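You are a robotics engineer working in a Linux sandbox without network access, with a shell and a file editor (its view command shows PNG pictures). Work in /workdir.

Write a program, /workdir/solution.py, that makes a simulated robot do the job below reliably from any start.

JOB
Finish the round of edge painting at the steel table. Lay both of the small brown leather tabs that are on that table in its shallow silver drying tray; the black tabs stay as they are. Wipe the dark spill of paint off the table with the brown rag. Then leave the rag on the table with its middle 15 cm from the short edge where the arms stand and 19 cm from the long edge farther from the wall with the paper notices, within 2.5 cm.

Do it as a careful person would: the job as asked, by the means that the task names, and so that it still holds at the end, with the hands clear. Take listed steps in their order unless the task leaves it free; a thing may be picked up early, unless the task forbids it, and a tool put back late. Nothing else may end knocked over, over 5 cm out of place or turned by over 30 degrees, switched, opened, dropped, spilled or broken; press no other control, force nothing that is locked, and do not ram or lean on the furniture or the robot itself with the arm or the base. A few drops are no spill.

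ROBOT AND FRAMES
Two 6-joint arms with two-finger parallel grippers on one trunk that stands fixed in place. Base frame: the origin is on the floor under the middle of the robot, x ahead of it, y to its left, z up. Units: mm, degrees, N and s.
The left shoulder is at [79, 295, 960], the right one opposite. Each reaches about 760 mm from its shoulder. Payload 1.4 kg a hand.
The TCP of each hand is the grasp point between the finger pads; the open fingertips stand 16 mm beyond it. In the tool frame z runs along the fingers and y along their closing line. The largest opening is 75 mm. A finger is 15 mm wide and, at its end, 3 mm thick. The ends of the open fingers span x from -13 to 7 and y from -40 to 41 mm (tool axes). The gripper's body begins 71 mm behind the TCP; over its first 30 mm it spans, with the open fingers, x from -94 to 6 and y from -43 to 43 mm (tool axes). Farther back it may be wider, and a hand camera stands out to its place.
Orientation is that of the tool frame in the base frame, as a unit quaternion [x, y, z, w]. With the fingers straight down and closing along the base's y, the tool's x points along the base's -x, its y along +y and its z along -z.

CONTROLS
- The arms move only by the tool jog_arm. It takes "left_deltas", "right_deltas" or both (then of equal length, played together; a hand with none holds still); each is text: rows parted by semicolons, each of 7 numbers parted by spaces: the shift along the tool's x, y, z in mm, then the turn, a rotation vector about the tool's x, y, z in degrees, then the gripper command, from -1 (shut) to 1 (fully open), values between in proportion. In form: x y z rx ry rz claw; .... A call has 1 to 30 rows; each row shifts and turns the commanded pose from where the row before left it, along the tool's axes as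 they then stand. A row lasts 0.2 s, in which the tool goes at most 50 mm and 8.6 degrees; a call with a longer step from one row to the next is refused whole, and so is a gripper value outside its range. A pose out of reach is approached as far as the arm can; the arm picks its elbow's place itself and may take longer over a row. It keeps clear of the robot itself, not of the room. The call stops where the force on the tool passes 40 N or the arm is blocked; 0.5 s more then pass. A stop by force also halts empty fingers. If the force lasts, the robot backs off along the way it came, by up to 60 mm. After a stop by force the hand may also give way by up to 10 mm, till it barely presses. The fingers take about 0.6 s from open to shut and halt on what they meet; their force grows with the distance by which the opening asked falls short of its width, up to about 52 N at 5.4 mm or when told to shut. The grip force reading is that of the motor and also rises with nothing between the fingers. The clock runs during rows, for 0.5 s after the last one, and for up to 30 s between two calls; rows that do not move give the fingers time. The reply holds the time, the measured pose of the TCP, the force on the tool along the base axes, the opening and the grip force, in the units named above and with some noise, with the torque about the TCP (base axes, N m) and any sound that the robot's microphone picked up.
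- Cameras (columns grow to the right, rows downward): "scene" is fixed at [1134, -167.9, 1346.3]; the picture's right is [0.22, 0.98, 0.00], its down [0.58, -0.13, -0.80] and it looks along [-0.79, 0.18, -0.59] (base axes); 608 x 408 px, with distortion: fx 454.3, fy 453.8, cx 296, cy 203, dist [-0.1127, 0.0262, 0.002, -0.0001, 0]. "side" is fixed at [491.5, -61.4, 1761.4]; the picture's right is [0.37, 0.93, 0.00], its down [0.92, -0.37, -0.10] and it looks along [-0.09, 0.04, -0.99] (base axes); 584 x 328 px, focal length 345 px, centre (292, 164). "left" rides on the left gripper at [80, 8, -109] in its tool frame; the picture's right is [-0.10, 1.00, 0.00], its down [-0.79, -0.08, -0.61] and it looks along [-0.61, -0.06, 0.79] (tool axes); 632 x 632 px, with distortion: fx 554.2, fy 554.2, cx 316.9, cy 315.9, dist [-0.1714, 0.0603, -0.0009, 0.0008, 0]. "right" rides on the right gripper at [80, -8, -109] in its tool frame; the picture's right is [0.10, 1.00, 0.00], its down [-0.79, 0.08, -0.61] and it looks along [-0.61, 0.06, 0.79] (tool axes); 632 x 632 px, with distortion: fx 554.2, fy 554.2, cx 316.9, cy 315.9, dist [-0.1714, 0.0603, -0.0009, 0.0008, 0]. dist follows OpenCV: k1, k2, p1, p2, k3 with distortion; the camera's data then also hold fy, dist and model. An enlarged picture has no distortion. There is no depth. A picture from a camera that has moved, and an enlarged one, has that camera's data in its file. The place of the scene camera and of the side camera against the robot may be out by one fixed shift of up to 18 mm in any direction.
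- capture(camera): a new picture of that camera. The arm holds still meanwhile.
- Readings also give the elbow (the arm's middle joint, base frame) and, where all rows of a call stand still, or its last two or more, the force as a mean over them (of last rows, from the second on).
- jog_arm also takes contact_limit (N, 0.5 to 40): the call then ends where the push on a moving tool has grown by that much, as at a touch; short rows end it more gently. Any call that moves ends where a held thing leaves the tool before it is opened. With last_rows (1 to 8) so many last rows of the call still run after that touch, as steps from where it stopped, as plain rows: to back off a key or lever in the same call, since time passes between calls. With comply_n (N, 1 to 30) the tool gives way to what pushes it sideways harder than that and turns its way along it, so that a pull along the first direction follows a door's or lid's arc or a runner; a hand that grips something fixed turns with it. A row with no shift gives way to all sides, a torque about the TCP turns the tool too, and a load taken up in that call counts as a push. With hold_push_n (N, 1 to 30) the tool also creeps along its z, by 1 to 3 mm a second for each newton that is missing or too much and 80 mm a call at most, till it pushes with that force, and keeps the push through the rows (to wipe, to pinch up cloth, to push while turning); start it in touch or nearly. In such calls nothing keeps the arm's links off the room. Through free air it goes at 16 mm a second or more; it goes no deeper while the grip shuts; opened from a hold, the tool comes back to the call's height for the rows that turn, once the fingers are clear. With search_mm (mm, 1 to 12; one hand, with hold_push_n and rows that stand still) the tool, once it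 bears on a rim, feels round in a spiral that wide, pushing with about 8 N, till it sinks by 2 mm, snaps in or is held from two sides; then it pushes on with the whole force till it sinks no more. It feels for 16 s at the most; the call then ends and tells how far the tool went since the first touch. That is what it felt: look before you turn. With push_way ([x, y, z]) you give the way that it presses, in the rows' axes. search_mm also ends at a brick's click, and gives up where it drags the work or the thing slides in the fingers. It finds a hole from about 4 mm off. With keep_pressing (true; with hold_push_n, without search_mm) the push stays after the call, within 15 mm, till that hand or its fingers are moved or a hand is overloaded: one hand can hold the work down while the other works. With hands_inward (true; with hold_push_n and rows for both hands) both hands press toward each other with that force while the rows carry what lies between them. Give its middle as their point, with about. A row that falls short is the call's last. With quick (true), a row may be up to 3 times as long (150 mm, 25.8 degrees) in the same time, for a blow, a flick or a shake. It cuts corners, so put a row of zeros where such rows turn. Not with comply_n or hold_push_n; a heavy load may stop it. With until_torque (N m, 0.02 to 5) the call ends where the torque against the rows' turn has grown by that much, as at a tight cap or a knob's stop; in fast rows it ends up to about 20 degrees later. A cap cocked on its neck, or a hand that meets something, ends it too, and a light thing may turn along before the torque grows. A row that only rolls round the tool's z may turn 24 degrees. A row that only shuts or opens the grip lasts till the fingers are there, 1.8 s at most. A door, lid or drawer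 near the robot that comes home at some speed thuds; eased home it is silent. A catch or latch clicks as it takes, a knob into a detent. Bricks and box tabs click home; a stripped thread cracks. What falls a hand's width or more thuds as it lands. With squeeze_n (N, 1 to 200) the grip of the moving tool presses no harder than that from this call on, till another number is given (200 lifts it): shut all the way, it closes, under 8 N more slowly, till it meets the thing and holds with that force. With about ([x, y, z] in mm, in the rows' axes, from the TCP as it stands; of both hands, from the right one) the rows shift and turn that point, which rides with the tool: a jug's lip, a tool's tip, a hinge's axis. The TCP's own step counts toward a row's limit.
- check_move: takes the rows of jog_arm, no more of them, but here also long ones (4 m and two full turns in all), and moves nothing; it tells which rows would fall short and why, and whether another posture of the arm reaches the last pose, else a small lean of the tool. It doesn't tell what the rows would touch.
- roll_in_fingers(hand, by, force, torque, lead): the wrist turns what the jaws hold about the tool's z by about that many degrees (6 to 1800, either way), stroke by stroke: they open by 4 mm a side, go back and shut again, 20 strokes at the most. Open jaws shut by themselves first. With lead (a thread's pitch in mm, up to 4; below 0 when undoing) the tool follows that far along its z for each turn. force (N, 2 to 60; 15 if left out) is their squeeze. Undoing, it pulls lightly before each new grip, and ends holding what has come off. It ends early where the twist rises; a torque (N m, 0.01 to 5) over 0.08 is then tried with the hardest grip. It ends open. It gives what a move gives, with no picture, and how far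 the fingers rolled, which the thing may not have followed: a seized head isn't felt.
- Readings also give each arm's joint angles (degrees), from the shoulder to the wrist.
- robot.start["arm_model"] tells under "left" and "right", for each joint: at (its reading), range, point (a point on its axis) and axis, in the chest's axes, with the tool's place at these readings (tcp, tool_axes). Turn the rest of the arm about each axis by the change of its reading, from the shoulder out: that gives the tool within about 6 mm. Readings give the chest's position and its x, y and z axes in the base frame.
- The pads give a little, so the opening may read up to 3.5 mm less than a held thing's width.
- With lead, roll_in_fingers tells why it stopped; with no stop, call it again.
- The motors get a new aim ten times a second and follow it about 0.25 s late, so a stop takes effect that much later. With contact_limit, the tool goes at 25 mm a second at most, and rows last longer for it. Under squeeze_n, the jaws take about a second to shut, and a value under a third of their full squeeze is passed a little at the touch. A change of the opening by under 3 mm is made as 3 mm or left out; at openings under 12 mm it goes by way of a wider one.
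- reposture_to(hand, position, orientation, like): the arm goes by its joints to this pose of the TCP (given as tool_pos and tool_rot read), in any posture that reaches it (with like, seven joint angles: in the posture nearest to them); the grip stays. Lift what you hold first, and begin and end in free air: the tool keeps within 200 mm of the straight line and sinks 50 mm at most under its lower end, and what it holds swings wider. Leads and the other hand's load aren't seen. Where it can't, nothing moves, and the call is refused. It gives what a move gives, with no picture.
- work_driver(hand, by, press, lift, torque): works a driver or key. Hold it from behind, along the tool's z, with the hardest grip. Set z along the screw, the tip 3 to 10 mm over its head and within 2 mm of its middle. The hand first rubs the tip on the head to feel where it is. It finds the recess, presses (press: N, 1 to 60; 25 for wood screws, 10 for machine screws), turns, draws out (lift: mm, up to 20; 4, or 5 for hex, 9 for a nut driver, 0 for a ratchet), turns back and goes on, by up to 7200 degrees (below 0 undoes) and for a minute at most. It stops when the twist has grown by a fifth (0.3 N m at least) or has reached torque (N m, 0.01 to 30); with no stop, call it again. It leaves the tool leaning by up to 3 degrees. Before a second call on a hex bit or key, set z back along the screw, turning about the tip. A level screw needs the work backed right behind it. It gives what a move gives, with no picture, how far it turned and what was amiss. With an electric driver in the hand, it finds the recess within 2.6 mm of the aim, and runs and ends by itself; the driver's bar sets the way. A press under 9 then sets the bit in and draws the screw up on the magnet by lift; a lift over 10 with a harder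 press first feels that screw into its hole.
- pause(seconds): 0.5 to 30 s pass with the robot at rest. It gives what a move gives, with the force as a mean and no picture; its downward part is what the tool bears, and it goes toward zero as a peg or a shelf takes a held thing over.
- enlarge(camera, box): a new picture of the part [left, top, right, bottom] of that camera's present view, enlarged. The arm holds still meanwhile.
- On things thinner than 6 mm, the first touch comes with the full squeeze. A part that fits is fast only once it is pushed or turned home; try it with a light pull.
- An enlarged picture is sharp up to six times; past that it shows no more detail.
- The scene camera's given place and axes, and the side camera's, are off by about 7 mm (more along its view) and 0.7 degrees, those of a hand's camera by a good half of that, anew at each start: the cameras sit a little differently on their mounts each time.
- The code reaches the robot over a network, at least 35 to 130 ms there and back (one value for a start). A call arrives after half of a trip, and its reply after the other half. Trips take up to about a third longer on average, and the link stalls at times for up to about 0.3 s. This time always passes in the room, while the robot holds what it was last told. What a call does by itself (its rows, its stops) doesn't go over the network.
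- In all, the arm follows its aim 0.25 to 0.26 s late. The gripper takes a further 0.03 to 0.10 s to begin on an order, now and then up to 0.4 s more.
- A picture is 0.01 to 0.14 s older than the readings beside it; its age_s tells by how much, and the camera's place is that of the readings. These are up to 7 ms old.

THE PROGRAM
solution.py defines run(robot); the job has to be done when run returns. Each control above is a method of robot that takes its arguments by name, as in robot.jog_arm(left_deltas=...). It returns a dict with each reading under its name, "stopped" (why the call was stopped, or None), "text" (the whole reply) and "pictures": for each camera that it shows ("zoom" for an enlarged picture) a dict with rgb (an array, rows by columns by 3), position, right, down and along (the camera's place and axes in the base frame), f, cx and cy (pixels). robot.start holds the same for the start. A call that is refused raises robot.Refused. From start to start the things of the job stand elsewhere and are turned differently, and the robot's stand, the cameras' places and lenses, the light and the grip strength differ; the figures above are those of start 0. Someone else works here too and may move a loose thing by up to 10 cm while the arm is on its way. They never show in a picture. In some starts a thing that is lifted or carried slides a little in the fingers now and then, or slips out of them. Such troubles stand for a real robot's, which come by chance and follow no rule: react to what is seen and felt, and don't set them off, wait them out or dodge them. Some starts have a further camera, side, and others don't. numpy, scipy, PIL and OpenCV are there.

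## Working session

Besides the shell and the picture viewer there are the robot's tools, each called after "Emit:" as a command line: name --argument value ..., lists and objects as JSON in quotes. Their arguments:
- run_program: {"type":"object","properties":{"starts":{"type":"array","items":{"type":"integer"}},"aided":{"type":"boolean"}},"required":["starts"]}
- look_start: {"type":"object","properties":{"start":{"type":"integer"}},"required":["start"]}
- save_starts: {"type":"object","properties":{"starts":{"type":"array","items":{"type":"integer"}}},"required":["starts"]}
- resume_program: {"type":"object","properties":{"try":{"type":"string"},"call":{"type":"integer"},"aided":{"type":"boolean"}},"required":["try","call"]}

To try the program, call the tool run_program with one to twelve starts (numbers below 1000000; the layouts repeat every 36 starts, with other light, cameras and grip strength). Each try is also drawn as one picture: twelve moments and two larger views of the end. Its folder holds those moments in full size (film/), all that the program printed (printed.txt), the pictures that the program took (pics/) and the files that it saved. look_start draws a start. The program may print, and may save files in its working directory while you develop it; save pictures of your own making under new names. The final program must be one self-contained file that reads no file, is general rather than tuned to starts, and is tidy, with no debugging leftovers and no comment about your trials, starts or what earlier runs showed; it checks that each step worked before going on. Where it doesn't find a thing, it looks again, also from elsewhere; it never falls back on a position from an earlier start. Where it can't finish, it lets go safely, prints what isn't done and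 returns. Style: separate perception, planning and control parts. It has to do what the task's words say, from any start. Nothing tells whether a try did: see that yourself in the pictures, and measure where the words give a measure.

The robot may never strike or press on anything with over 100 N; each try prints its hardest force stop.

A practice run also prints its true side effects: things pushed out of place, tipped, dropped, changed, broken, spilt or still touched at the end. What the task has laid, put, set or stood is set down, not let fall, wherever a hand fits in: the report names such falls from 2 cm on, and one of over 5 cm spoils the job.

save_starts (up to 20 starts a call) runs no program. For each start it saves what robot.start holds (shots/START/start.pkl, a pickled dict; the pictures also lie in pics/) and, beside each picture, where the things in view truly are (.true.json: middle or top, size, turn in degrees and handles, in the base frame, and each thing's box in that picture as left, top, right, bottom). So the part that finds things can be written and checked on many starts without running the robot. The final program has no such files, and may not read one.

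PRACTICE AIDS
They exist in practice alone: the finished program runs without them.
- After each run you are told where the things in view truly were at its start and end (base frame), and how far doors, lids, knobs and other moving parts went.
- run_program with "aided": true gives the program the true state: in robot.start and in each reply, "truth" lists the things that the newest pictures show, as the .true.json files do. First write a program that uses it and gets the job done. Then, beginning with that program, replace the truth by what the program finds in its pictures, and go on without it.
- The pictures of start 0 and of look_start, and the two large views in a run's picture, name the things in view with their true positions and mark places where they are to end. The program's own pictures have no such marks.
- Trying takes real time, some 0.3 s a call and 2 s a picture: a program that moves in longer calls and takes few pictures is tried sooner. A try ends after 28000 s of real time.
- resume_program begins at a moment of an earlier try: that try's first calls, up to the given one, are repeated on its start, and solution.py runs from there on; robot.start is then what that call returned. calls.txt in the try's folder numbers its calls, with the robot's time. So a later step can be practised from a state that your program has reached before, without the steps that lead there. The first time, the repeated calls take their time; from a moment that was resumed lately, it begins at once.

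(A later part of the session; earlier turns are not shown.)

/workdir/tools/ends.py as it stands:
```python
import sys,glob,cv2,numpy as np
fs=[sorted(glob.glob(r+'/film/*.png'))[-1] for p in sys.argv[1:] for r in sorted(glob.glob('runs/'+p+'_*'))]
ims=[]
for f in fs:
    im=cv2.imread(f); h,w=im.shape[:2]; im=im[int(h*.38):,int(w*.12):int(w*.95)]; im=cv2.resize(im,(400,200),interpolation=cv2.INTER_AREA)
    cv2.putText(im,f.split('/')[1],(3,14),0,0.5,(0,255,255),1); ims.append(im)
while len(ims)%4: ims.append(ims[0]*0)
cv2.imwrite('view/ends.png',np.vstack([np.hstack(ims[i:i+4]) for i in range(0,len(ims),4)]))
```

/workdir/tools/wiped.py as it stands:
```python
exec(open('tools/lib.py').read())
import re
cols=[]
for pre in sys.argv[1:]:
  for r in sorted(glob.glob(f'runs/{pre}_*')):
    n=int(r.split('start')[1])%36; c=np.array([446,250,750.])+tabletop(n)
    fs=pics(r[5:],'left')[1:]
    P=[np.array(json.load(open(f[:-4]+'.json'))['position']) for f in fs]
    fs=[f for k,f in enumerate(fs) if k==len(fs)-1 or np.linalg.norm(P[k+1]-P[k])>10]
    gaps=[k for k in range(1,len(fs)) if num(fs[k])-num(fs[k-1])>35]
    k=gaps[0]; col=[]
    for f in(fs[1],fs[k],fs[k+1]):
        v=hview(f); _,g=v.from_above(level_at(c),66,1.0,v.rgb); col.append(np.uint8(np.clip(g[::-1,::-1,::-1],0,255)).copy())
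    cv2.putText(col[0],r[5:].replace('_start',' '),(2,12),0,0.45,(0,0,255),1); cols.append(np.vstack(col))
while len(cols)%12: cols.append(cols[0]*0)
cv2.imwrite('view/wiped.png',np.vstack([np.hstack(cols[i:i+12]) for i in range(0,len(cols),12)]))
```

Emit:
run_program --starts '[7001,7112,7223,7334,7445,7556,7667,7778,7889,8000,8111,8222]'

```text
start 7001: the program ran to its end; ended at 368 s after 361 calls; force stops 0; side effects: none; picture: runs/062_start7001/film.png
truly, at the start (base frame, mm): leather tab middle [342.0, -35.0, 751.0], turned -90.0 degrees; drying tray middle [550.0, -195.0, 758.0], turned 0.0 degrees; leather tab middle [372.0, 35.0, 751.0], turned -90.0 degrees; wiping rag middle [386.0, 193.0, 760.0], its own corners [[307.0, 237.0, 759.0], [312.0, 141.0, 762.0], [460.0, 120.0, 757.0], [452.0, 213.0, 760.0]], 39% lying open; steel table top [880.0, 130.0, 750.0], turned -90.0 degrees; pink paint box flap middle [314.0, -102.0, 807.0], turned to -0.0 degrees (shut 0.0, open 115.0); edge paint box middle [310.0, -144.0, 788.0], turned -95.0 degrees; pink box roller middle [308.0, -174.0, 794.0], turned to 0.0 degrees (shut 0.0, open 360.0); leather tab middle [290.0, -18.0, 751.0], turned -58.0 degrees; round bamboo stand middle [324.0, -149.0, 759.0], turned -90.0 degrees; leather tab middle [369.0, -46.0, 754.0], turned -45.0 degrees; leather tab middle [375.0, -68.0, 755.0], turned -63.0 degrees; leather tab middle [382.0, -26.0, 759.0], turned 2.0 degrees; leather tab middle [373.0, -32.0, 753.0], turned -13.0 degrees; leather tab middle [379.0, -28.0, 755.0], turned -7.0 degrees; leather tab middle [274.0, 57.0, 751.0], turned -88.0 degrees
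truly, at the end (base frame, mm): leather tab middle [579.0, -195.0, 753.0], turned -167.0 degrees; drying tray middle [550.0, -195.0, 758.0], turned 0.0 degrees; leather tab middle [512.0, -192.0, 753.0], turned -165.0 degrees; wiping rag middle [394.0, 322.0, 760.0], its own corners [[322.0, 372.0, 759.0], [319.0, 272.0, 761.0], [464.0, 248.0, 766.0], [462.0, 338.0, 759.0]], 40% lying open; steel table top [880.0, 130.0, 750.0], turned -90.0 degrees; pink box roller middle [308.0, -174.0, 794.0], turned to 0.0 degrees (shut 0.0, open 360.0); edge paint box middle [310.0, -144.0, 788.0], turned -95.0 degrees; round bamboo stand middle [324.0, -149.0, 759.0], turned -90.0 degrees; pink paint box flap middle [314.0, -102.0, 807.0], turned to -0.0 degrees (shut 0.0, open 115.0); leather tab middle [448.0, 123.0, 751.0], turned -39.0 degrees; leather tab middle [297.0, 64.0, 751.0], turned -66.0 degrees; leather tab middle [434.0, -114.0, 753.0], turned -30.0 degrees; leather tab middle [274.0, 57.0, 751.0], turned -88.0 degrees; leather tab middle [410.0, -94.0, 761.0], turned 11.0 degrees; leather tab middle [394.0, -86.0, 755.0], turned -35.0 degrees; leather tab middle [389.0, 77.0, 751.0], turned -40.0 degrees
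truly, parts that move: pink paint box flap turns from 0 (shut) to 115 (open) degrees: -0 at the start, -0 to -0 on the way, -0 at the end; pink box roller turns from 0 (shut) to 360 (open) degrees: 0 at the start, 0 to 0 on the way, 0 at the end
Done.

start 7112: the program ran to its end; ended at 340 s after 389 calls; force stops 0; side effects: none; picture: runs/062_start7112/film.png
truly, at the start (base frame, mm): leather tab middle [442.0, -135.0, 751.0], turned -90.0 degrees; drying tray middle [650.0, -295.0, 758.0], turned 0.0 degrees; leather tab middle [472.0, -65.0, 751.0], turned -90.0 degrees; wiping rag middle [486.0, 93.0, 760.0], its own corners [[407.0, 137.0, 759.0], [412.0, 41.0, 762.0], [560.0, 20.0, 757.0], [552.0, 113.0, 760.0]], 39% lying open; pink paint box flap middle [414.0, -202.0, 807.0], turned to -0.0 degrees (shut 0.0, open 115.0); edge paint box middle [410.0, -244.0, 788.0], turned -95.0 degrees; pink box roller middle [408.0, -274.0, 794.0], turned to 0.0 degrees (shut 0.0, open 360.0); round bamboo stand middle [424.0, -249.0, 759.0], turned -90.0 degrees; leather tab middle [390.0, -118.0, 751.0], turned -58.0 degrees; leather tab middle [475.0, -168.0, 755.0], turned -63.0 degrees; leather tab middle [469.0, -146.0, 754.0], turned -45.0 degrees; leather tab middle [473.0, -132.0, 753.0], turned -13.0 degrees; leather tab middle [484.0, -156.0, 752.0], turned 20.0 degrees; leather tab middle [482.0, -126.0, 759.0], turned 2.0 degrees; leather tab middle [489.0, -173.0, 752.0], turned 10.0 degrees; leather tab middle [479.0, -128.0, 755.0], turned -7.0 degrees
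truly, at the end (base frame, mm): leather tab middle [704.0, -292.0, 753.0], turned -90.0 degrees; drying tray middle [653.0, -293.0, 758.0], turned 0.0 degrees; leather tab middle [623.0, -294.0, 753.0], turned -179.0 degrees; wiping rag middle [500.0, 219.0, 760.0], its own corners [[423.0, 260.0, 759.0], [434.0, 158.0, 759.0], [579.0, 155.0, 764.0], [564.0, 245.0, 759.0]], 40% lying open; steel table top [980.0, 30.0, 750.0], turned -90.0 degrees; pink box roller middle [408.0, -274.0, 794.0], turned to 0.0 degrees (shut 0.0, open 360.0); edge paint box middle [410.0, -244.0, 788.0], turned -95.0 degrees; pink paint box flap middle [414.0, -202.0, 807.0], turned to -0.0 degrees (shut 0.0, open 115.0); round bamboo stand middle [424.0, -249.0, 759.0], turned -90.0 degrees; leather tab middle [390.0, -118.0, 751.0], turned -58.0 degrees; leather tab middle [494.0, -187.0, 755.0], turned -35.0 degrees; leather tab middle [475.0, -168.0, 755.0], turned -63.0 degrees; leather tab middle [510.0, -194.0, 761.0], turned 11.0 degrees; leather tab middle [489.0, -173.0, 752.0], turned 10.0 degrees; leather tab middle [520.0, -203.0, 753.0], turned 18.0 degrees; leather tab middle [523.0, -196.0, 759.0], turned -12.0 degrees
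truly, parts that move: pink paint box flap turns from 0 (shut) to 115 (open) degrees: -0 at the start, -0 to -0 on the way, -0 at the end; pink box roller turns from 0 (shut) to 360 (open) degrees: 0 at the start, 0 to 0 on the way, 0 at the end
Done.

start 7223: the program ran to its end; ended at 349 s after 395 calls; force stops 0; side effects: none; picture: runs/062_start7223/film.png
truly, at the start (base frame, mm): leather tab middle [442.0, -85.0, 751.0], turned -90.0 degrees; drying tray middle [650.0, -245.0, 758.0], turned 0.0 degrees; leather tab middle [472.0, -15.0, 751.0], turned -90.0 degrees; wiping rag middle [486.0, 143.0, 760.0], its own corners [[407.0, 187.0, 759.0], [412.0, 91.0, 762.0], [560.0, 70.0, 757.0], [552.0, 163.0, 760.0]], 39% lying open; steel table top [980.0, 80.0, 750.0], turned -90.0 degrees; pink paint box flap middle [414.0, -152.0, 807.0], turned to -0.0 degrees (shut 0.0, open 115.0); leather tab middle [390.0, -68.0, 751.0], turned -58.0 degrees; edge paint box middle [410.0, -194.0, 788.0], turned -95.0 degrees; pink box roller middle [408.0, -224.0, 794.0], turned to 0.0 degrees (shut 0.0, open 360.0); leather tab middle [374.0, 7.0, 751.0], turned -88.0 degrees; leather tab middle [396.0, 14.0, 751.0], turned -66.0 degrees; leather tab middle [420.0, 3.0, 751.0], turned -68.0 degrees; round bamboo stand middle [424.0, -198.0, 759.0], turned -90.0 degrees; leather tab middle [469.0, -96.0, 754.0], turned -45.0 degrees; leather tab middle [473.0, -82.0, 753.0], turned -13.0 degrees; leather tab middle [482.0, -75.0, 759.0], turned 2.0 degrees
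truly, at the end (base frame, mm): leather tab middle [679.0, -237.0, 753.0], turned -176.0 degrees; drying tray middle [649.0, -245.0, 758.0], turned 0.0 degrees; leather tab middle [608.0, -242.0, 753.0], turned -175.0 degrees; wiping rag middle [498.0, 275.0, 760.0], its own corners [[424.0, 322.0, 759.0], [423.0, 222.0, 761.0], [569.0, 204.0, 766.0], [565.0, 295.0, 759.0]], 40% lying open; steel table top [980.0, 80.0, 750.0], turned -90.0 degrees; pink box roller middle [408.0, -224.0, 794.0], turned to 0.0 degrees (shut 0.0, open 360.0); edge paint box middle [410.0, -194.0, 788.0], turned -95.0 degrees; round bamboo stand middle [424.0, -198.0, 759.0], turned -90.0 degrees; pink paint box flap middle [414.0, -152.0, 807.0], turned to -0.0 degrees (shut 0.0, open 115.0); leather tab middle [494.0, -137.0, 755.0], turned -35.0 degrees; leather tab middle [510.0, -144.0, 761.0], turned 11.0 degrees; leather tab middle [476.0, -118.0, 755.0], turned -64.0 degrees; leather tab middle [390.0, -68.0, 751.0], turned -58.0 degrees; leather tab middle [534.0, -164.0, 753.0], turned -29.0 degrees; leather tab middle [523.0, -146.0, 759.0], turned -12.0 degrees; leather tab middle [473.0, -97.0, 754.0], turned -48.0 degrees
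truly, parts that move: pink paint box flap turns from 0 (shut) to 115 (open) degrees: -0 at the start, -0 to -0 on the way, -0 at the end; pink box roller turns from 0 (shut) to 360 (open) degrees: 0 at the start, 0 to 0 on the way, 0 at the end
Done.

start 7334: the program ran to its end; ended at 357 s after 368 calls; force stops 0; side effects: none; picture: runs/062_start7334/film.png
truly, at the start (base frame, mm): leather tab middle [392.0, -85.0, 751.0], turned -90.0 degrees; drying tray middle [600.0, -245.0, 758.0], turned 0.0 degrees; leather tab middle [422.0, -15.0, 751.0], turned -90.0 degrees; wiping rag middle [436.0, 143.0, 760.0], its own corners [[357.0, 187.0, 759.0], [362.0, 91.0, 762.0], [510.0, 70.0, 757.0], [502.0, 163.0, 760.0]], 39% lying open; steel table top [930.0, 80.0, 750.0], turned -90.0 degrees; leather tab middle [347.0, 14.0, 751.0], turned -66.0 degrees; leather tab middle [324.0, 7.0, 751.0], turned -88.0 degrees; leather tab middle [370.0, 3.0, 751.0], turned -68.0 degrees; leather tab middle [439.0, 27.0, 751.0], turned -40.0 degrees; leather tab middle [499.0, 76.0, 751.0], turned -45.0 degrees; leather tab middle [447.0, 14.0, 753.0], turned -79.0 degrees; leather tab middle [470.0, 25.0, 752.0], turned 75.0 degrees; leather tab middle [482.0, 30.0, 754.0], turned 33.0 degrees; pink box roller middle [358.0, -224.0, 794.0], turned to 0.0 degrees (shut 0.0, open 360.0); leather tab middle [519.0, 42.0, 758.0], turned 1.0 degrees; leather tab middle [465.0, 2.0, 751.0], turned -96.0 degrees
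truly, at the end (base frame, mm): leather tab middle [641.0, -251.0, 753.0], turned -82.0 degrees; drying tray middle [600.0, -245.0, 758.0], turned 0.0 degrees; leather tab middle [562.0, -249.0, 753.0], turned -171.0 degrees; wiping rag middle [445.0, 272.0, 760.0], its own corners [[372.0, 323.0, 759.0], [370.0, 222.0, 760.0], [513.0, 197.0, 766.0], [513.0, 288.0, 759.0]], 40% lying open; steel table top [930.0, 80.0, 750.0], turned -90.0 degrees; pink box roller middle [358.0, -224.0, 794.0], turned to 0.0 degrees (shut 0.0, open 360.0); edge paint box middle [360.0, -194.0, 788.0], turned -95.0 degrees; round bamboo stand middle [374.0, -199.0, 759.0], turned -90.0 degrees; pink paint box flap middle [364.0, -152.0, 807.0], turned to -0.0 degrees (shut 0.0, open 115.0); leather tab middle [444.0, -137.0, 755.0], turned -35.0 degrees; leather tab middle [460.0, -144.0, 761.0], turned 11.0 degrees; leather tab middle [470.0, -153.0, 753.0], turned 18.0 degrees; leather tab middle [484.0, -164.0, 753.0], turned -30.0 degrees; leather tab middle [425.0, -118.0, 755.0], turned -63.0 degrees; leather tab middle [473.0, -146.0, 759.0], turned -12.0 degrees; leather tab middle [475.0, -136.0, 755.0], turned -127.0 degrees
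truly, parts that move: pink box roller turns from 0 (shut) to 360 (open) degrees: 0 at the start, 0 to 0 on the way, 0 at the end; pink paint box flap turns from 0 (shut) to 115 (open) degrees: -0 at the start, -0 to -0 on the way, -0 at the end
Done.

start 7445: the program ran to its end; ended at 338 s after 382 calls; force stops 0; side effects: none; picture: runs/062_start7445/film.png
truly, at the start (base frame, mm): leather tab middle [392.0, -135.0, 751.0], turned -90.0 degrees; drying tray middle [600.0, -295.0, 758.0], turned 0.0 degrees; leather tab middle [422.0, -65.0, 751.0], turned -90.0 degrees; wiping rag middle [436.0, 93.0, 760.0], its own corners [[357.0, 137.0, 759.0], [362.0, 41.0, 762.0], [510.0, 20.0, 757.0], [502.0, 113.0, 760.0]], 39% lying open; pink paint box flap middle [364.0, -202.0, 807.0], turned to -0.0 degrees (shut 0.0, open 115.0); edge paint box middle [360.0, -244.0, 788.0], turned -95.0 degrees; pink box roller middle [358.0, -274.0, 794.0], turned to 0.0 degrees (shut 0.0, open 360.0); round bamboo stand middle [374.0, -249.0, 759.0], turned -90.0 degrees; leather tab middle [425.0, -168.0, 755.0], turned -63.0 degrees; leather tab middle [340.0, -118.0, 751.0], turned -58.0 degrees; leather tab middle [419.0, -146.0, 754.0], turned -45.0 degrees; leather tab middle [443.0, -149.0, 759.0], turned -43.0 degrees; leather tab middle [432.0, -126.0, 759.0], turned 2.0 degrees; leather tab middle [434.0, -156.0, 752.0], turned 20.0 degrees; leather tab middle [444.0, -186.0, 755.0], turned -35.0 degrees; leather tab middle [423.0, -132.0, 753.0], turned -13.0 degrees
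truly, at the end (base frame, mm): leather tab middle [631.0, -293.0, 753.0], turned 178.0 degrees; drying tray middle [595.0, -295.0, 758.0], turned 0.0 degrees; leather tab middle [556.0, -298.0, 753.0], turned 177.0 degrees; wiping rag middle [449.0, 222.0, 760.0], its own corners [[375.0, 271.0, 760.0], [374.0, 170.0, 760.0], [518.0, 148.0, 763.0], [517.0, 240.0, 759.0]], 40% lying open; steel table top [930.0, 30.0, 750.0], turned -90.0 degrees; pink box roller middle [358.0, -274.0, 794.0], turned to 0.0 degrees (shut 0.0, open 360.0); edge paint box middle [360.0, -244.0, 788.0], turned -95.0 degrees; pink paint box flap middle [364.0, -202.0, 807.0], turned to -0.0 degrees (shut 0.0, open 115.0); round bamboo stand middle [374.0, -249.0, 759.0], turned -90.0 degrees; leather tab middle [444.0, -189.0, 755.0], turned -31.0 degrees; leather tab middle [422.0, -170.0, 754.0], turned -51.0 degrees; leather tab middle [460.0, -194.0, 761.0], turned 11.0 degrees; leather tab middle [470.0, -203.0, 753.0], turned 18.0 degrees; leather tab middle [439.0, -173.0, 752.0], turned 10.0 degrees; leather tab middle [484.0, -214.0, 753.0], turned -29.0 degrees; leather tab middle [473.0, -196.0, 759.0], turned -12.0 degrees
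truly, parts that move: pink paint box flap turns from 0 (shut) to 115 (open) degrees: -0 at the start, -0 to -0 on the way, -0 at the end; pink box roller turns from 0 (shut) to 360 (open) degrees: 0 at the start, 0 to 0 on the way, 0 at the end
Done.

start 7556: the program ran to its end; ended at 330 s after 380 calls; force stops 0; side effects: none; picture: runs/062_start7556/film.png
truly, at the start (base frame, mm): leather tab middle [392.0, -85.0, 751.0], turned -90.0 degrees; drying tray middle [600.0, -245.0, 758.0], turned 0.0 degrees; leather tab middle [422.0, -15.0, 751.0], turned -90.0 degrees; wiping rag middle [436.0, 143.0, 760.0], its own corners [[357.0, 187.0, 759.0], [362.0, 91.0, 762.0], [510.0, 70.0, 757.0], [502.0, 163.0, 760.0]], 39% lying open; steel table top [930.0, 80.0, 750.0], turned -90.0 degrees; pink paint box flap middle [364.0, -152.0, 807.0], turned to -0.0 degrees (shut 0.0, open 115.0); leather tab middle [340.0, -68.0, 751.0], turned -58.0 degrees; edge paint box middle [360.0, -194.0, 788.0], turned -95.0 degrees; pink box roller middle [358.0, -224.0, 794.0], turned to 0.0 degrees (shut 0.0, open 360.0); leather tab middle [324.0, 7.0, 751.0], turned -88.0 degrees; leather tab middle [419.0, -96.0, 754.0], turned -45.0 degrees; leather tab middle [432.0, -75.0, 759.0], turned 2.0 degrees; leather tab middle [423.0, -82.0, 753.0], turned -13.0 degrees; leather tab middle [370.0, 3.0, 751.0], turned -68.0 degrees; leather tab middle [346.0, 14.0, 751.0], turned -66.0 degrees; leather tab middle [429.0, -78.0, 755.0], turned -7.0 degrees
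truly, at the end (base frame, mm): leather tab middle [613.0, -240.0, 753.0], turned -176.0 degrees; drying tray middle [600.0, -245.0, 758.0], turned 0.0 degrees; leather tab middle [552.0, -244.0, 753.0], turned -176.0 degrees; wiping rag middle [446.0, 280.0, 760.0], its own corners [[374.0, 331.0, 759.0], [372.0, 228.0, 758.0], [517.0, 207.0, 762.0], [514.0, 299.0, 759.0]], 40% lying open; steel table top [930.0, 80.0, 750.0], turned -90.0 degrees; pink box roller middle [358.0, -224.0, 794.0], turned to 0.0 degrees (shut 0.0, open 360.0); edge paint box middle [360.0, -194.0, 788.0], turned -95.0 degrees; round bamboo stand middle [374.0, -198.0, 759.0], turned -90.0 degrees; pink paint box flap middle [364.0, -152.0, 807.0], turned to -0.0 degrees (shut 0.0, open 115.0); leather tab middle [444.0, -136.0, 755.0], turned -35.0 degrees; leather tab middle [460.0, -144.0, 761.0], turned 11.0 degrees; leather tab middle [470.0, -153.0, 753.0], turned 18.0 degrees; leather tab middle [484.0, -164.0, 753.0], turned -30.0 degrees; leather tab middle [425.0, -118.0, 755.0], turned -63.0 degrees; leather tab middle [473.0, -146.0, 759.0], turned -12.0 degrees; leather tab middle [475.0, -136.0, 755.0], turned -127.0 degrees
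truly, parts that move: pink paint box flap turns from 0 (shut) to 115 (open) degrees: -0 at the start, -0 to -0 on the way, -0 at the end; pink box roller turns from 0 (shut) to 360 (open) degrees: 0 at the start, 0 to 0 on the way, 0 at the end
Done.

start 7667: the program ran to its end; ended at 382 s after 395 calls; force stops 0; side effects: none; picture: runs/062_start7667/film.png
truly, at the start (base frame, mm): leather tab middle [392.0, -85.0, 751.0], turned -90.0 degrees; drying tray middle [600.0, -245.0, 758.0], turned 0.0 degrees; leather tab middle [422.0, -15.0, 751.0], turned -90.0 degrees; wiping rag middle [436.0, 143.0, 760.0], its own corners [[357.0, 187.0, 759.0], [362.0, 91.0, 762.0], [510.0, 70.0, 757.0], [502.0, 163.0, 760.0]], 39% lying open; steel table top [930.0, 80.0, 750.0], turned -90.0 degrees; pink paint box flap middle [364.0, -152.0, 807.0], turned to -0.0 degrees (shut 0.0, open 115.0); edge paint box middle [360.0, -194.0, 788.0], turned -95.0 degrees; pink box roller middle [358.0, -224.0, 794.0], turned to 0.0 degrees (shut 0.0, open 360.0); leather tab middle [340.0, -68.0, 751.0], turned -58.0 degrees; leather tab middle [419.0, -96.0, 754.0], turned -45.0 degrees; leather tab middle [324.0, 7.0, 751.0], turned -88.0 degrees; round bamboo stand middle [374.0, -198.0, 759.0], turned -90.0 degrees; leather tab middle [432.0, -75.0, 759.0], turned 2.0 degrees; leather tab middle [425.0, -118.0, 755.0], turned -63.0 degrees; leather tab middle [423.0, -82.0, 753.0], turned -13.0 degrees; leather tab middle [429.0, -78.0, 755.0], turned -7.0 degrees
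truly, at the end (base frame, mm): leather tab middle [616.0, -241.0, 753.0], turned -176.0 degrees; drying tray middle [600.0, -245.0, 758.0], turned 0.0 degrees; leather tab middle [552.0, -233.0, 753.0], turned -176.0 degrees; wiping rag middle [448.0, 273.0, 760.0], its own corners [[374.0, 321.0, 759.0], [374.0, 220.0, 761.0], [521.0, 203.0, 764.0], [515.0, 294.0, 759.0]], 40% lying open; steel table top [930.0, 80.0, 750.0], turned -90.0 degrees; pink box roller middle [358.0, -224.0, 794.0], turned to 0.0 degrees (shut 0.0, open 360.0); edge paint box middle [360.0, -194.0, 788.0], turned -95.0 degrees; round bamboo stand middle [374.0, -198.0, 759.0], turned -90.0 degrees; pink paint box flap middle [364.0, -152.0, 807.0], turned to -0.0 degrees (shut 0.0, open 115.0); leather tab middle [444.0, -137.0, 755.0], turned -34.0 degrees; leather tab middle [460.0, -144.0, 761.0], turned 11.0 degrees; leather tab middle [470.0, -153.0, 753.0], turned 18.0 degrees; leather tab middle [484.0, -164.0, 753.0], turned -30.0 degrees; leather tab middle [425.0, -118.0, 755.0], turned -62.0 degrees; leather tab middle [473.0, -146.0, 759.0], turned -12.0 degrees; leather tab middle [439.0, -123.0, 752.0], turned 10.0 degrees
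truly, parts that move: pink paint box flap turns from 0 (shut) to 115 (open) degrees: -0 at the start, -0 to -0 on the way, -0 at the end; pink box roller turns from 0 (shut) to 360 (open) degrees: 0 at the start, 0 to 0 on the way, 0 at the end
Done.

start 7778: the program ran to its end; ended at 334 s after 389 calls; force stops 0; side effects: none; picture: runs/062_start7778/film.png
truly, at the start (base frame, mm): leather tab middle [392.0, -35.0, 751.0], turned -90.0 degrees; drying tray middle [600.0, -195.0, 758.0], turned 0.0 degrees; leather tab middle [416.0, 43.0, 751.0], turned -160.0 degrees; wiping rag middle [436.0, 193.0, 760.0], its own corners [[357.0, 237.0, 759.0], [362.0, 141.0, 762.0], [510.0, 120.0, 757.0], [502.0, 213.0, 760.0]], 39% lying open; steel table top [930.0, 130.0, 750.0], turned -90.0 degrees; leather tab middle [347.0, 64.0, 751.0], turned -66.0 degrees; leather tab middle [324.0, 57.0, 751.0], turned -88.0 degrees; leather tab middle [370.0, 53.0, 751.0], turned -68.0 degrees; leather tab middle [439.0, 77.0, 751.0], turned -40.0 degrees; leather tab middle [499.0, 126.0, 751.0], turned -45.0 degrees; leather tab middle [447.0, 64.0, 753.0], turned -79.0 degrees; leather tab middle [470.0, 75.0, 752.0], turned 75.0 degrees; leather tab middle [482.0, 80.0, 754.0], turned 33.0 degrees; leather tab middle [465.0, 52.0, 751.0], turned -96.0 degrees; leather tab middle [519.0, 92.0, 758.0], turned 1.0 degrees; leather tab middle [516.0, 82.0, 756.0], turned -33.0 degrees
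truly, at the end (base frame, mm): leather tab middle [569.0, -196.0, 753.0], turned -169.0 degrees; drying tray middle [600.0, -195.0, 758.0], turned 0.0 degrees; leather tab middle [631.0, -197.0, 753.0], turned -170.0 degrees; wiping rag middle [442.0, 326.0, 760.0], its own corners [[368.0, 376.0, 759.0], [369.0, 274.0, 760.0], [515.0, 253.0, 766.0], [509.0, 343.0, 759.0]], 41% lying open; steel table top [930.0, 130.0, 750.0], turned -90.0 degrees; pink box roller middle [358.0, -174.0, 794.0], turned to 0.0 degrees (shut 0.0, open 360.0); edge paint box middle [360.0, -144.0, 788.0], turned -95.0 degrees; round bamboo stand middle [374.0, -149.0, 759.0], turned -90.0 degrees; pink paint box flap middle [364.0, -102.0, 807.0], turned to -0.0 degrees (shut 0.0, open 115.0); leather tab middle [347.0, 64.0, 751.0], turned -66.0 degrees; leather tab middle [324.0, 57.0, 751.0], turned -88.0 degrees; leather tab middle [460.0, -94.0, 761.0], turned 11.0 degrees; leather tab middle [444.0, -87.0, 755.0], turned -35.0 degrees; leather tab middle [370.0, 53.0, 751.0], turned -68.0 degrees; leather tab middle [484.0, -114.0, 753.0], turned -30.0 degrees; leather tab middle [498.0, 123.0, 751.0], turned -39.0 degrees
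truly, parts that move: pink box roller turns from 0 (shut) to 360 (open) degrees: 0 at the start, 0 to 0 on the way, 0 at the end; pink paint box flap turns from 0 (shut) to 115 (open) degrees: -0 at the start, -0 to -0 on the way, -0 at the end
Done.

start 7889: the program ran to its end; ended at 344 s after 391 calls; force stops 0; side effects: none; picture: runs/062_start7889/film.png
truly, at the start (base frame, mm): leather tab middle [367.0, -85.0, 751.0], turned -106.0 degrees; drying tray middle [600.0, -245.0, 758.0], turned 0.0 degrees; leather tab middle [422.0, -15.0, 751.0], turned -90.0 degrees; wiping rag middle [436.0, 143.0, 760.0], its own corners [[357.0, 187.0, 759.0], [362.0, 91.0, 762.0], [510.0, 70.0, 757.0], [502.0, 163.0, 760.0]], 39% lying open; steel table top [930.0, 80.0, 750.0], turned -90.0 degrees; leather tab middle [347.0, 14.0, 751.0], turned -66.0 degrees; leather tab middle [324.0, 7.0, 751.0], turned -88.0 degrees; pink box roller middle [358.0, -224.0, 794.0], turned to 0.0 degrees (shut 0.0, open 360.0); leather tab middle [370.0, 3.0, 751.0], turned -68.0 degrees; leather tab middle [439.0, 27.0, 751.0], turned -40.0 degrees; edge paint box middle [360.0, -194.0, 788.0], turned -95.0 degrees; leather tab middle [447.0, 14.0, 753.0], turned -79.0 degrees; leather tab middle [470.0, 25.0, 752.0], turned 75.0 degrees; leather tab middle [499.0, 76.0, 751.0], turned -45.0 degrees; leather tab middle [482.0, 30.0, 754.0], turned 33.0 degrees; leather tab middle [340.0, -68.0, 751.0], turned -58.0 degrees
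truly, at the end (base frame, mm): leather tab middle [642.0, -253.0, 753.0], turned -174.0 degrees; drying tray middle [600.0, -245.0, 758.0], turned 0.0 degrees; leather tab middle [567.0, -253.0, 753.0], turned -172.0 degrees; wiping rag middle [446.0, 272.0, 760.0], its own corners [[373.0, 321.0, 760.0], [370.0, 221.0, 761.0], [515.0, 197.0, 764.0], [515.0, 289.0, 759.0]], 40% lying open; steel table top [930.0, 80.0, 750.0], turned -90.0 degrees; pink box roller middle [358.0, -224.0, 794.0], turned to 0.0 degrees (shut 0.0, open 360.0); edge paint box middle [360.0, -194.0, 788.0], turned -95.0 degrees; round bamboo stand middle [374.0, -199.0, 759.0], turned -90.0 degrees; pink paint box flap middle [364.0, -152.0, 807.0], turned to -0.0 degrees (shut 0.0, open 115.0); leather tab middle [444.0, -136.0, 755.0], turned -35.0 degrees; leather tab middle [460.0, -144.0, 761.0], turned 11.0 degrees; leather tab middle [470.0, -153.0, 753.0], turned 18.0 degrees; leather tab middle [484.0, -164.0, 753.0], turned -30.0 degrees; leather tab middle [425.0, -118.0, 755.0], turned -63.0 degrees; leather tab middle [473.0, -146.0, 759.0], turned -12.0 degrees; leather tab middle [439.0, -123.0, 752.0], turned 10.0 degrees
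truly, parts that move: pink box roller turns from 0 (shut) to 360 (open) degrees: 0 at the start, 0 to 0 on the way, 0 at the end; pink paint box flap turns from 0 (shut) to 115 (open) degrees: -0 at the start, -0 to -0 on the way, -0 at the end
Done.

start 8000: the program ran to its end; ended at 341 s after 407 calls; force stops 0; side effects: none; picture: runs/062_start8000/film.png
truly, at the start (base frame, mm): leather tab middle [369.0, -74.0, 751.0], turned 62.0 degrees; drying tray middle [600.0, -245.0, 758.0], turned 0.0 degrees; leather tab middle [422.0, -15.0, 751.0], turned -90.0 degrees; wiping rag middle [436.0, 143.0, 760.0], its own corners [[357.0, 187.0, 759.0], [362.0, 91.0, 762.0], [510.0, 70.0, 757.0], [502.0, 163.0, 760.0]], 39% lying open; steel table top [930.0, 80.0, 750.0], turned -90.0 degrees; pink paint box flap middle [364.0, -152.0, 807.0], turned to -0.0 degrees (shut 0.0, open 115.0); edge paint box middle [360.0, -194.0, 788.0], turned -95.0 degrees; leather tab middle [340.0, -68.0, 751.0], turned -58.0 degrees; pink box roller middle [358.0, -224.0, 794.0], turned to 0.0 degrees (shut 0.0, open 360.0); leather tab middle [419.0, -96.0, 754.0], turned -45.0 degrees; round bamboo stand middle [374.0, -199.0, 759.0], turned -90.0 degrees; leather tab middle [425.0, -118.0, 755.0], turned -63.0 degrees; leather tab middle [432.0, -76.0, 759.0], turned 2.0 degrees; leather tab middle [423.0, -82.0, 753.0], turned -13.0 degrees; leather tab middle [429.0, -78.0, 755.0], turned -7.0 degrees; leather tab middle [324.0, 7.0, 751.0], turned -88.0 degrees
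truly, at the end (base frame, mm): leather tab middle [623.0, -240.0, 753.0], turned 6.0 degrees; drying tray middle [601.0, -245.0, 758.0], turned 0.0 degrees; leather tab middle [558.0, -241.0, 753.0], turned -173.0 degrees; wiping rag middle [442.0, 279.0, 760.0], its own corners [[368.0, 327.0, 759.0], [369.0, 225.0, 759.0], [515.0, 207.0, 764.0], [509.0, 298.0, 759.0]], 40% lying open; steel table top [930.0, 80.0, 750.0], turned -90.0 degrees; pink box roller middle [358.0, -224.0, 794.0], turned to 0.0 degrees (shut 0.0, open 360.0); edge paint box middle [360.0, -194.0, 788.0], turned -95.0 degrees; round bamboo stand middle [374.0, -199.0, 759.0], turned -90.0 degrees; pink paint box flap middle [364.0, -152.0, 807.0], turned to -0.0 degrees (shut 0.0, open 115.0); leather tab middle [460.0, -144.0, 761.0], turned 11.0 degrees; leather tab middle [444.0, -136.0, 755.0], turned -35.0 degrees; leather tab middle [470.0, -153.0, 753.0], turned 18.0 degrees; leather tab middle [484.0, -164.0, 753.0], turned -30.0 degrees; leather tab middle [425.0, -118.0, 755.0], turned -63.0 degrees; leather tab middle [473.0, -146.0, 759.0], turned -12.0 degrees; leather tab middle [475.0, -136.0, 755.0], turned -127.0 degrees
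truly, parts that move: pink paint box flap turns from 0 (shut) to 115 (open) degrees: -0 at the start, -0 to -0 on the way, -0 at the end; pink box roller turns from 0 (shut) to 360 (open) degrees: 0 at the start, 0 to 0 on the way, 0 at the end
Done.

start 8111: the program ran to its end; ended at 352 s after 414 calls; force stops 0; side effects: none; picture: runs/062_start8111/film.png
truly, at the start (base frame, mm): leather tab middle [428.0, -84.0, 751.0], turned -94.0 degrees; drying tray middle [650.0, -245.0, 758.0], turned 0.0 degrees; leather tab middle [472.0, -15.0, 751.0], turned -90.0 degrees; wiping rag middle [486.0, 143.0, 760.0], its own corners [[407.0, 187.0, 759.0], [412.0, 91.0, 762.0], [560.0, 70.0, 757.0], [552.0, 163.0, 760.0]], 39% lying open; steel table top [980.0, 80.0, 750.0], turned -90.0 degrees; pink paint box flap middle [414.0, -152.0, 807.0], turned to -0.0 degrees (shut 0.0, open 115.0); edge paint box middle [410.0, -194.0, 788.0], turned -95.0 degrees; pink box roller middle [408.0, -224.0, 794.0], turned to 0.0 degrees (shut 0.0, open 360.0); leather tab middle [390.0, -68.0, 751.0], turned -58.0 degrees; round bamboo stand middle [424.0, -199.0, 759.0], turned -90.0 degrees; leather tab middle [374.0, 7.0, 751.0], turned -88.0 degrees; leather tab middle [397.0, 14.0, 751.0], turned -66.0 degrees; leather tab middle [469.0, -96.0, 754.0], turned -45.0 degrees; leather tab middle [475.0, -118.0, 755.0], turned -63.0 degrees; leather tab middle [420.0, 3.0, 751.0], turned -68.0 degrees; leather tab middle [473.0, -82.0, 753.0], turned -13.0 degrees
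truly, at the end (base frame, mm): leather tab middle [661.0, -242.0, 753.0], turned -175.0 degrees; drying tray middle [650.0, -245.0, 758.0], turned 0.0 degrees; leather tab middle [597.0, -245.0, 753.0], turned -175.0 degrees; wiping rag middle [498.0, 277.0, 760.0], its own corners [[418.0, 315.0, 759.0], [431.0, 215.0, 757.0], [580.0, 217.0, 762.0], [562.0, 307.0, 759.0]], 40% lying open; steel table top [980.0, 80.0, 750.0], turned -90.0 degrees; pink box roller middle [408.0, -224.0, 794.0], turned to 0.0 degrees (shut 0.0, open 360.0); edge paint box middle [410.0, -194.0, 788.0], turned -95.0 degrees; round bamboo stand middle [424.0, -199.0, 759.0], turned -90.0 degrees; pink paint box flap middle [414.0, -152.0, 807.0], turned to -0.0 degrees (shut 0.0, open 115.0); leather tab middle [494.0, -136.0, 755.0], turned -35.0 degrees; leather tab middle [510.0, -144.0, 761.0], turned 11.0 degrees; leather tab middle [475.0, -118.0, 755.0], turned -63.0 degrees; leather tab middle [520.0, -153.0, 753.0], turned 18.0 degrees; leather tab middle [390.0, -68.0, 751.0], turned -58.0 degrees; leather tab middle [489.0, -123.0, 752.0], turned 10.0 degrees; leather tab middle [534.0, -164.0, 753.0], turned -30.0 degrees
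truly, parts that move: pink paint box flap turns from 0 (shut) to 115 (open) degrees: -0 at the start, -0 to -0 on the way, -0 at the end; pink box roller turns from 0 (shut) to 360 (open) degrees: 0 at the start, 0 to 0 on the way, 0 at the end
Done.

start 8222: the program ran to its end; ended at 367 s after 385 calls; force stops 0; side effects: none; picture: runs/062_start8222/film.png
truly, at the start (base frame, mm): leather tab middle [342.0, -85.0, 751.0], turned -90.0 degrees; drying tray middle [550.0, -245.0, 758.0], turned 0.0 degrees; leather tab middle [366.0, -8.0, 751.0], turned -145.0 degrees; wiping rag middle [386.0, 143.0, 760.0], its own corners [[307.0, 187.0, 759.0], [312.0, 91.0, 762.0], [460.0, 70.0, 757.0], [452.0, 163.0, 760.0]], 39% lying open; steel table top [880.0, 80.0, 750.0], turned -90.0 degrees; pink paint box flap middle [314.0, -152.0, 807.0], turned to -0.0 degrees (shut 0.0, open 115.0); edge paint box middle [310.0, -194.0, 788.0], turned -95.0 degrees; leather tab middle [290.0, -68.0, 751.0], turned -58.0 degrees; pink box roller middle [308.0, -224.0, 794.0], turned to 0.0 degrees (shut 0.0, open 360.0); leather tab middle [449.0, 76.0, 751.0], turned -45.0 degrees; leather tab middle [274.0, 7.0, 751.0], turned -88.0 degrees; leather tab middle [389.0, 27.0, 751.0], turned -40.0 degrees; leather tab middle [369.0, -96.0, 754.0], turned -45.0 degrees; leather tab middle [297.0, 14.0, 751.0], turned -66.0 degrees; leather tab middle [320.0, 3.0, 751.0], turned -68.0 degrees; leather tab middle [382.0, -76.0, 759.0], turned 2.0 degrees
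truly, at the end (base frame, mm): leather tab middle [577.0, -246.0, 753.0], turned -86.0 degrees; drying tray middle [550.0, -245.0, 758.0], turned 0.0 degrees; leather tab middle [511.0, -250.0, 753.0], turned -176.0 degrees; wiping rag middle [398.0, 277.0, 760.0], its own corners [[324.0, 324.0, 759.0], [324.0, 224.0, 761.0], [469.0, 204.0, 763.0], [465.0, 296.0, 759.0]], 40% lying open; steel table top [880.0, 80.0, 750.0], turned -90.0 degrees; pink box roller middle [308.0, -224.0, 794.0], turned to 0.0 degrees (shut 0.0, open 360.0); edge paint box middle [310.0, -194.0, 788.0], turned -95.0 degrees; round bamboo stand middle [324.0, -199.0, 759.0], turned -90.0 degrees; pink paint box flap middle [314.0, -152.0, 807.0], turned to -0.0 degrees (shut 0.0, open 115.0); leather tab middle [410.0, -144.0, 761.0], turned 11.0 degrees; leather tab middle [434.0, -164.0, 753.0], turned -30.0 degrees; leather tab middle [420.0, -153.0, 753.0], turned 18.0 degrees; leather tab middle [394.0, -137.0, 755.0], turned -35.0 degrees; leather tab middle [423.0, -146.0, 759.0], turned -12.0 degrees; leather tab middle [375.0, -118.0, 755.0], turned -63.0 degrees; leather tab middle [436.0, -147.0, 751.0], turned -16.0 degrees
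truly, parts that move: pink paint box flap turns from 0 (shut) to 115 (open) degrees: -0 at the start, -0 to -0 on the way, -0 at the end; pink box roller turns from 0 (shut) to 360 (open) degrees: 0 at the start, 0 to 0 on the way, 0 at the end
Done.
```

```bash
cd /workdir; python3 tools/wiped.py 062; python3 tools/ends.py 062; cat runs/062_*/printed.txt | sort | uniq -c
```

```text
     12 Done.
```

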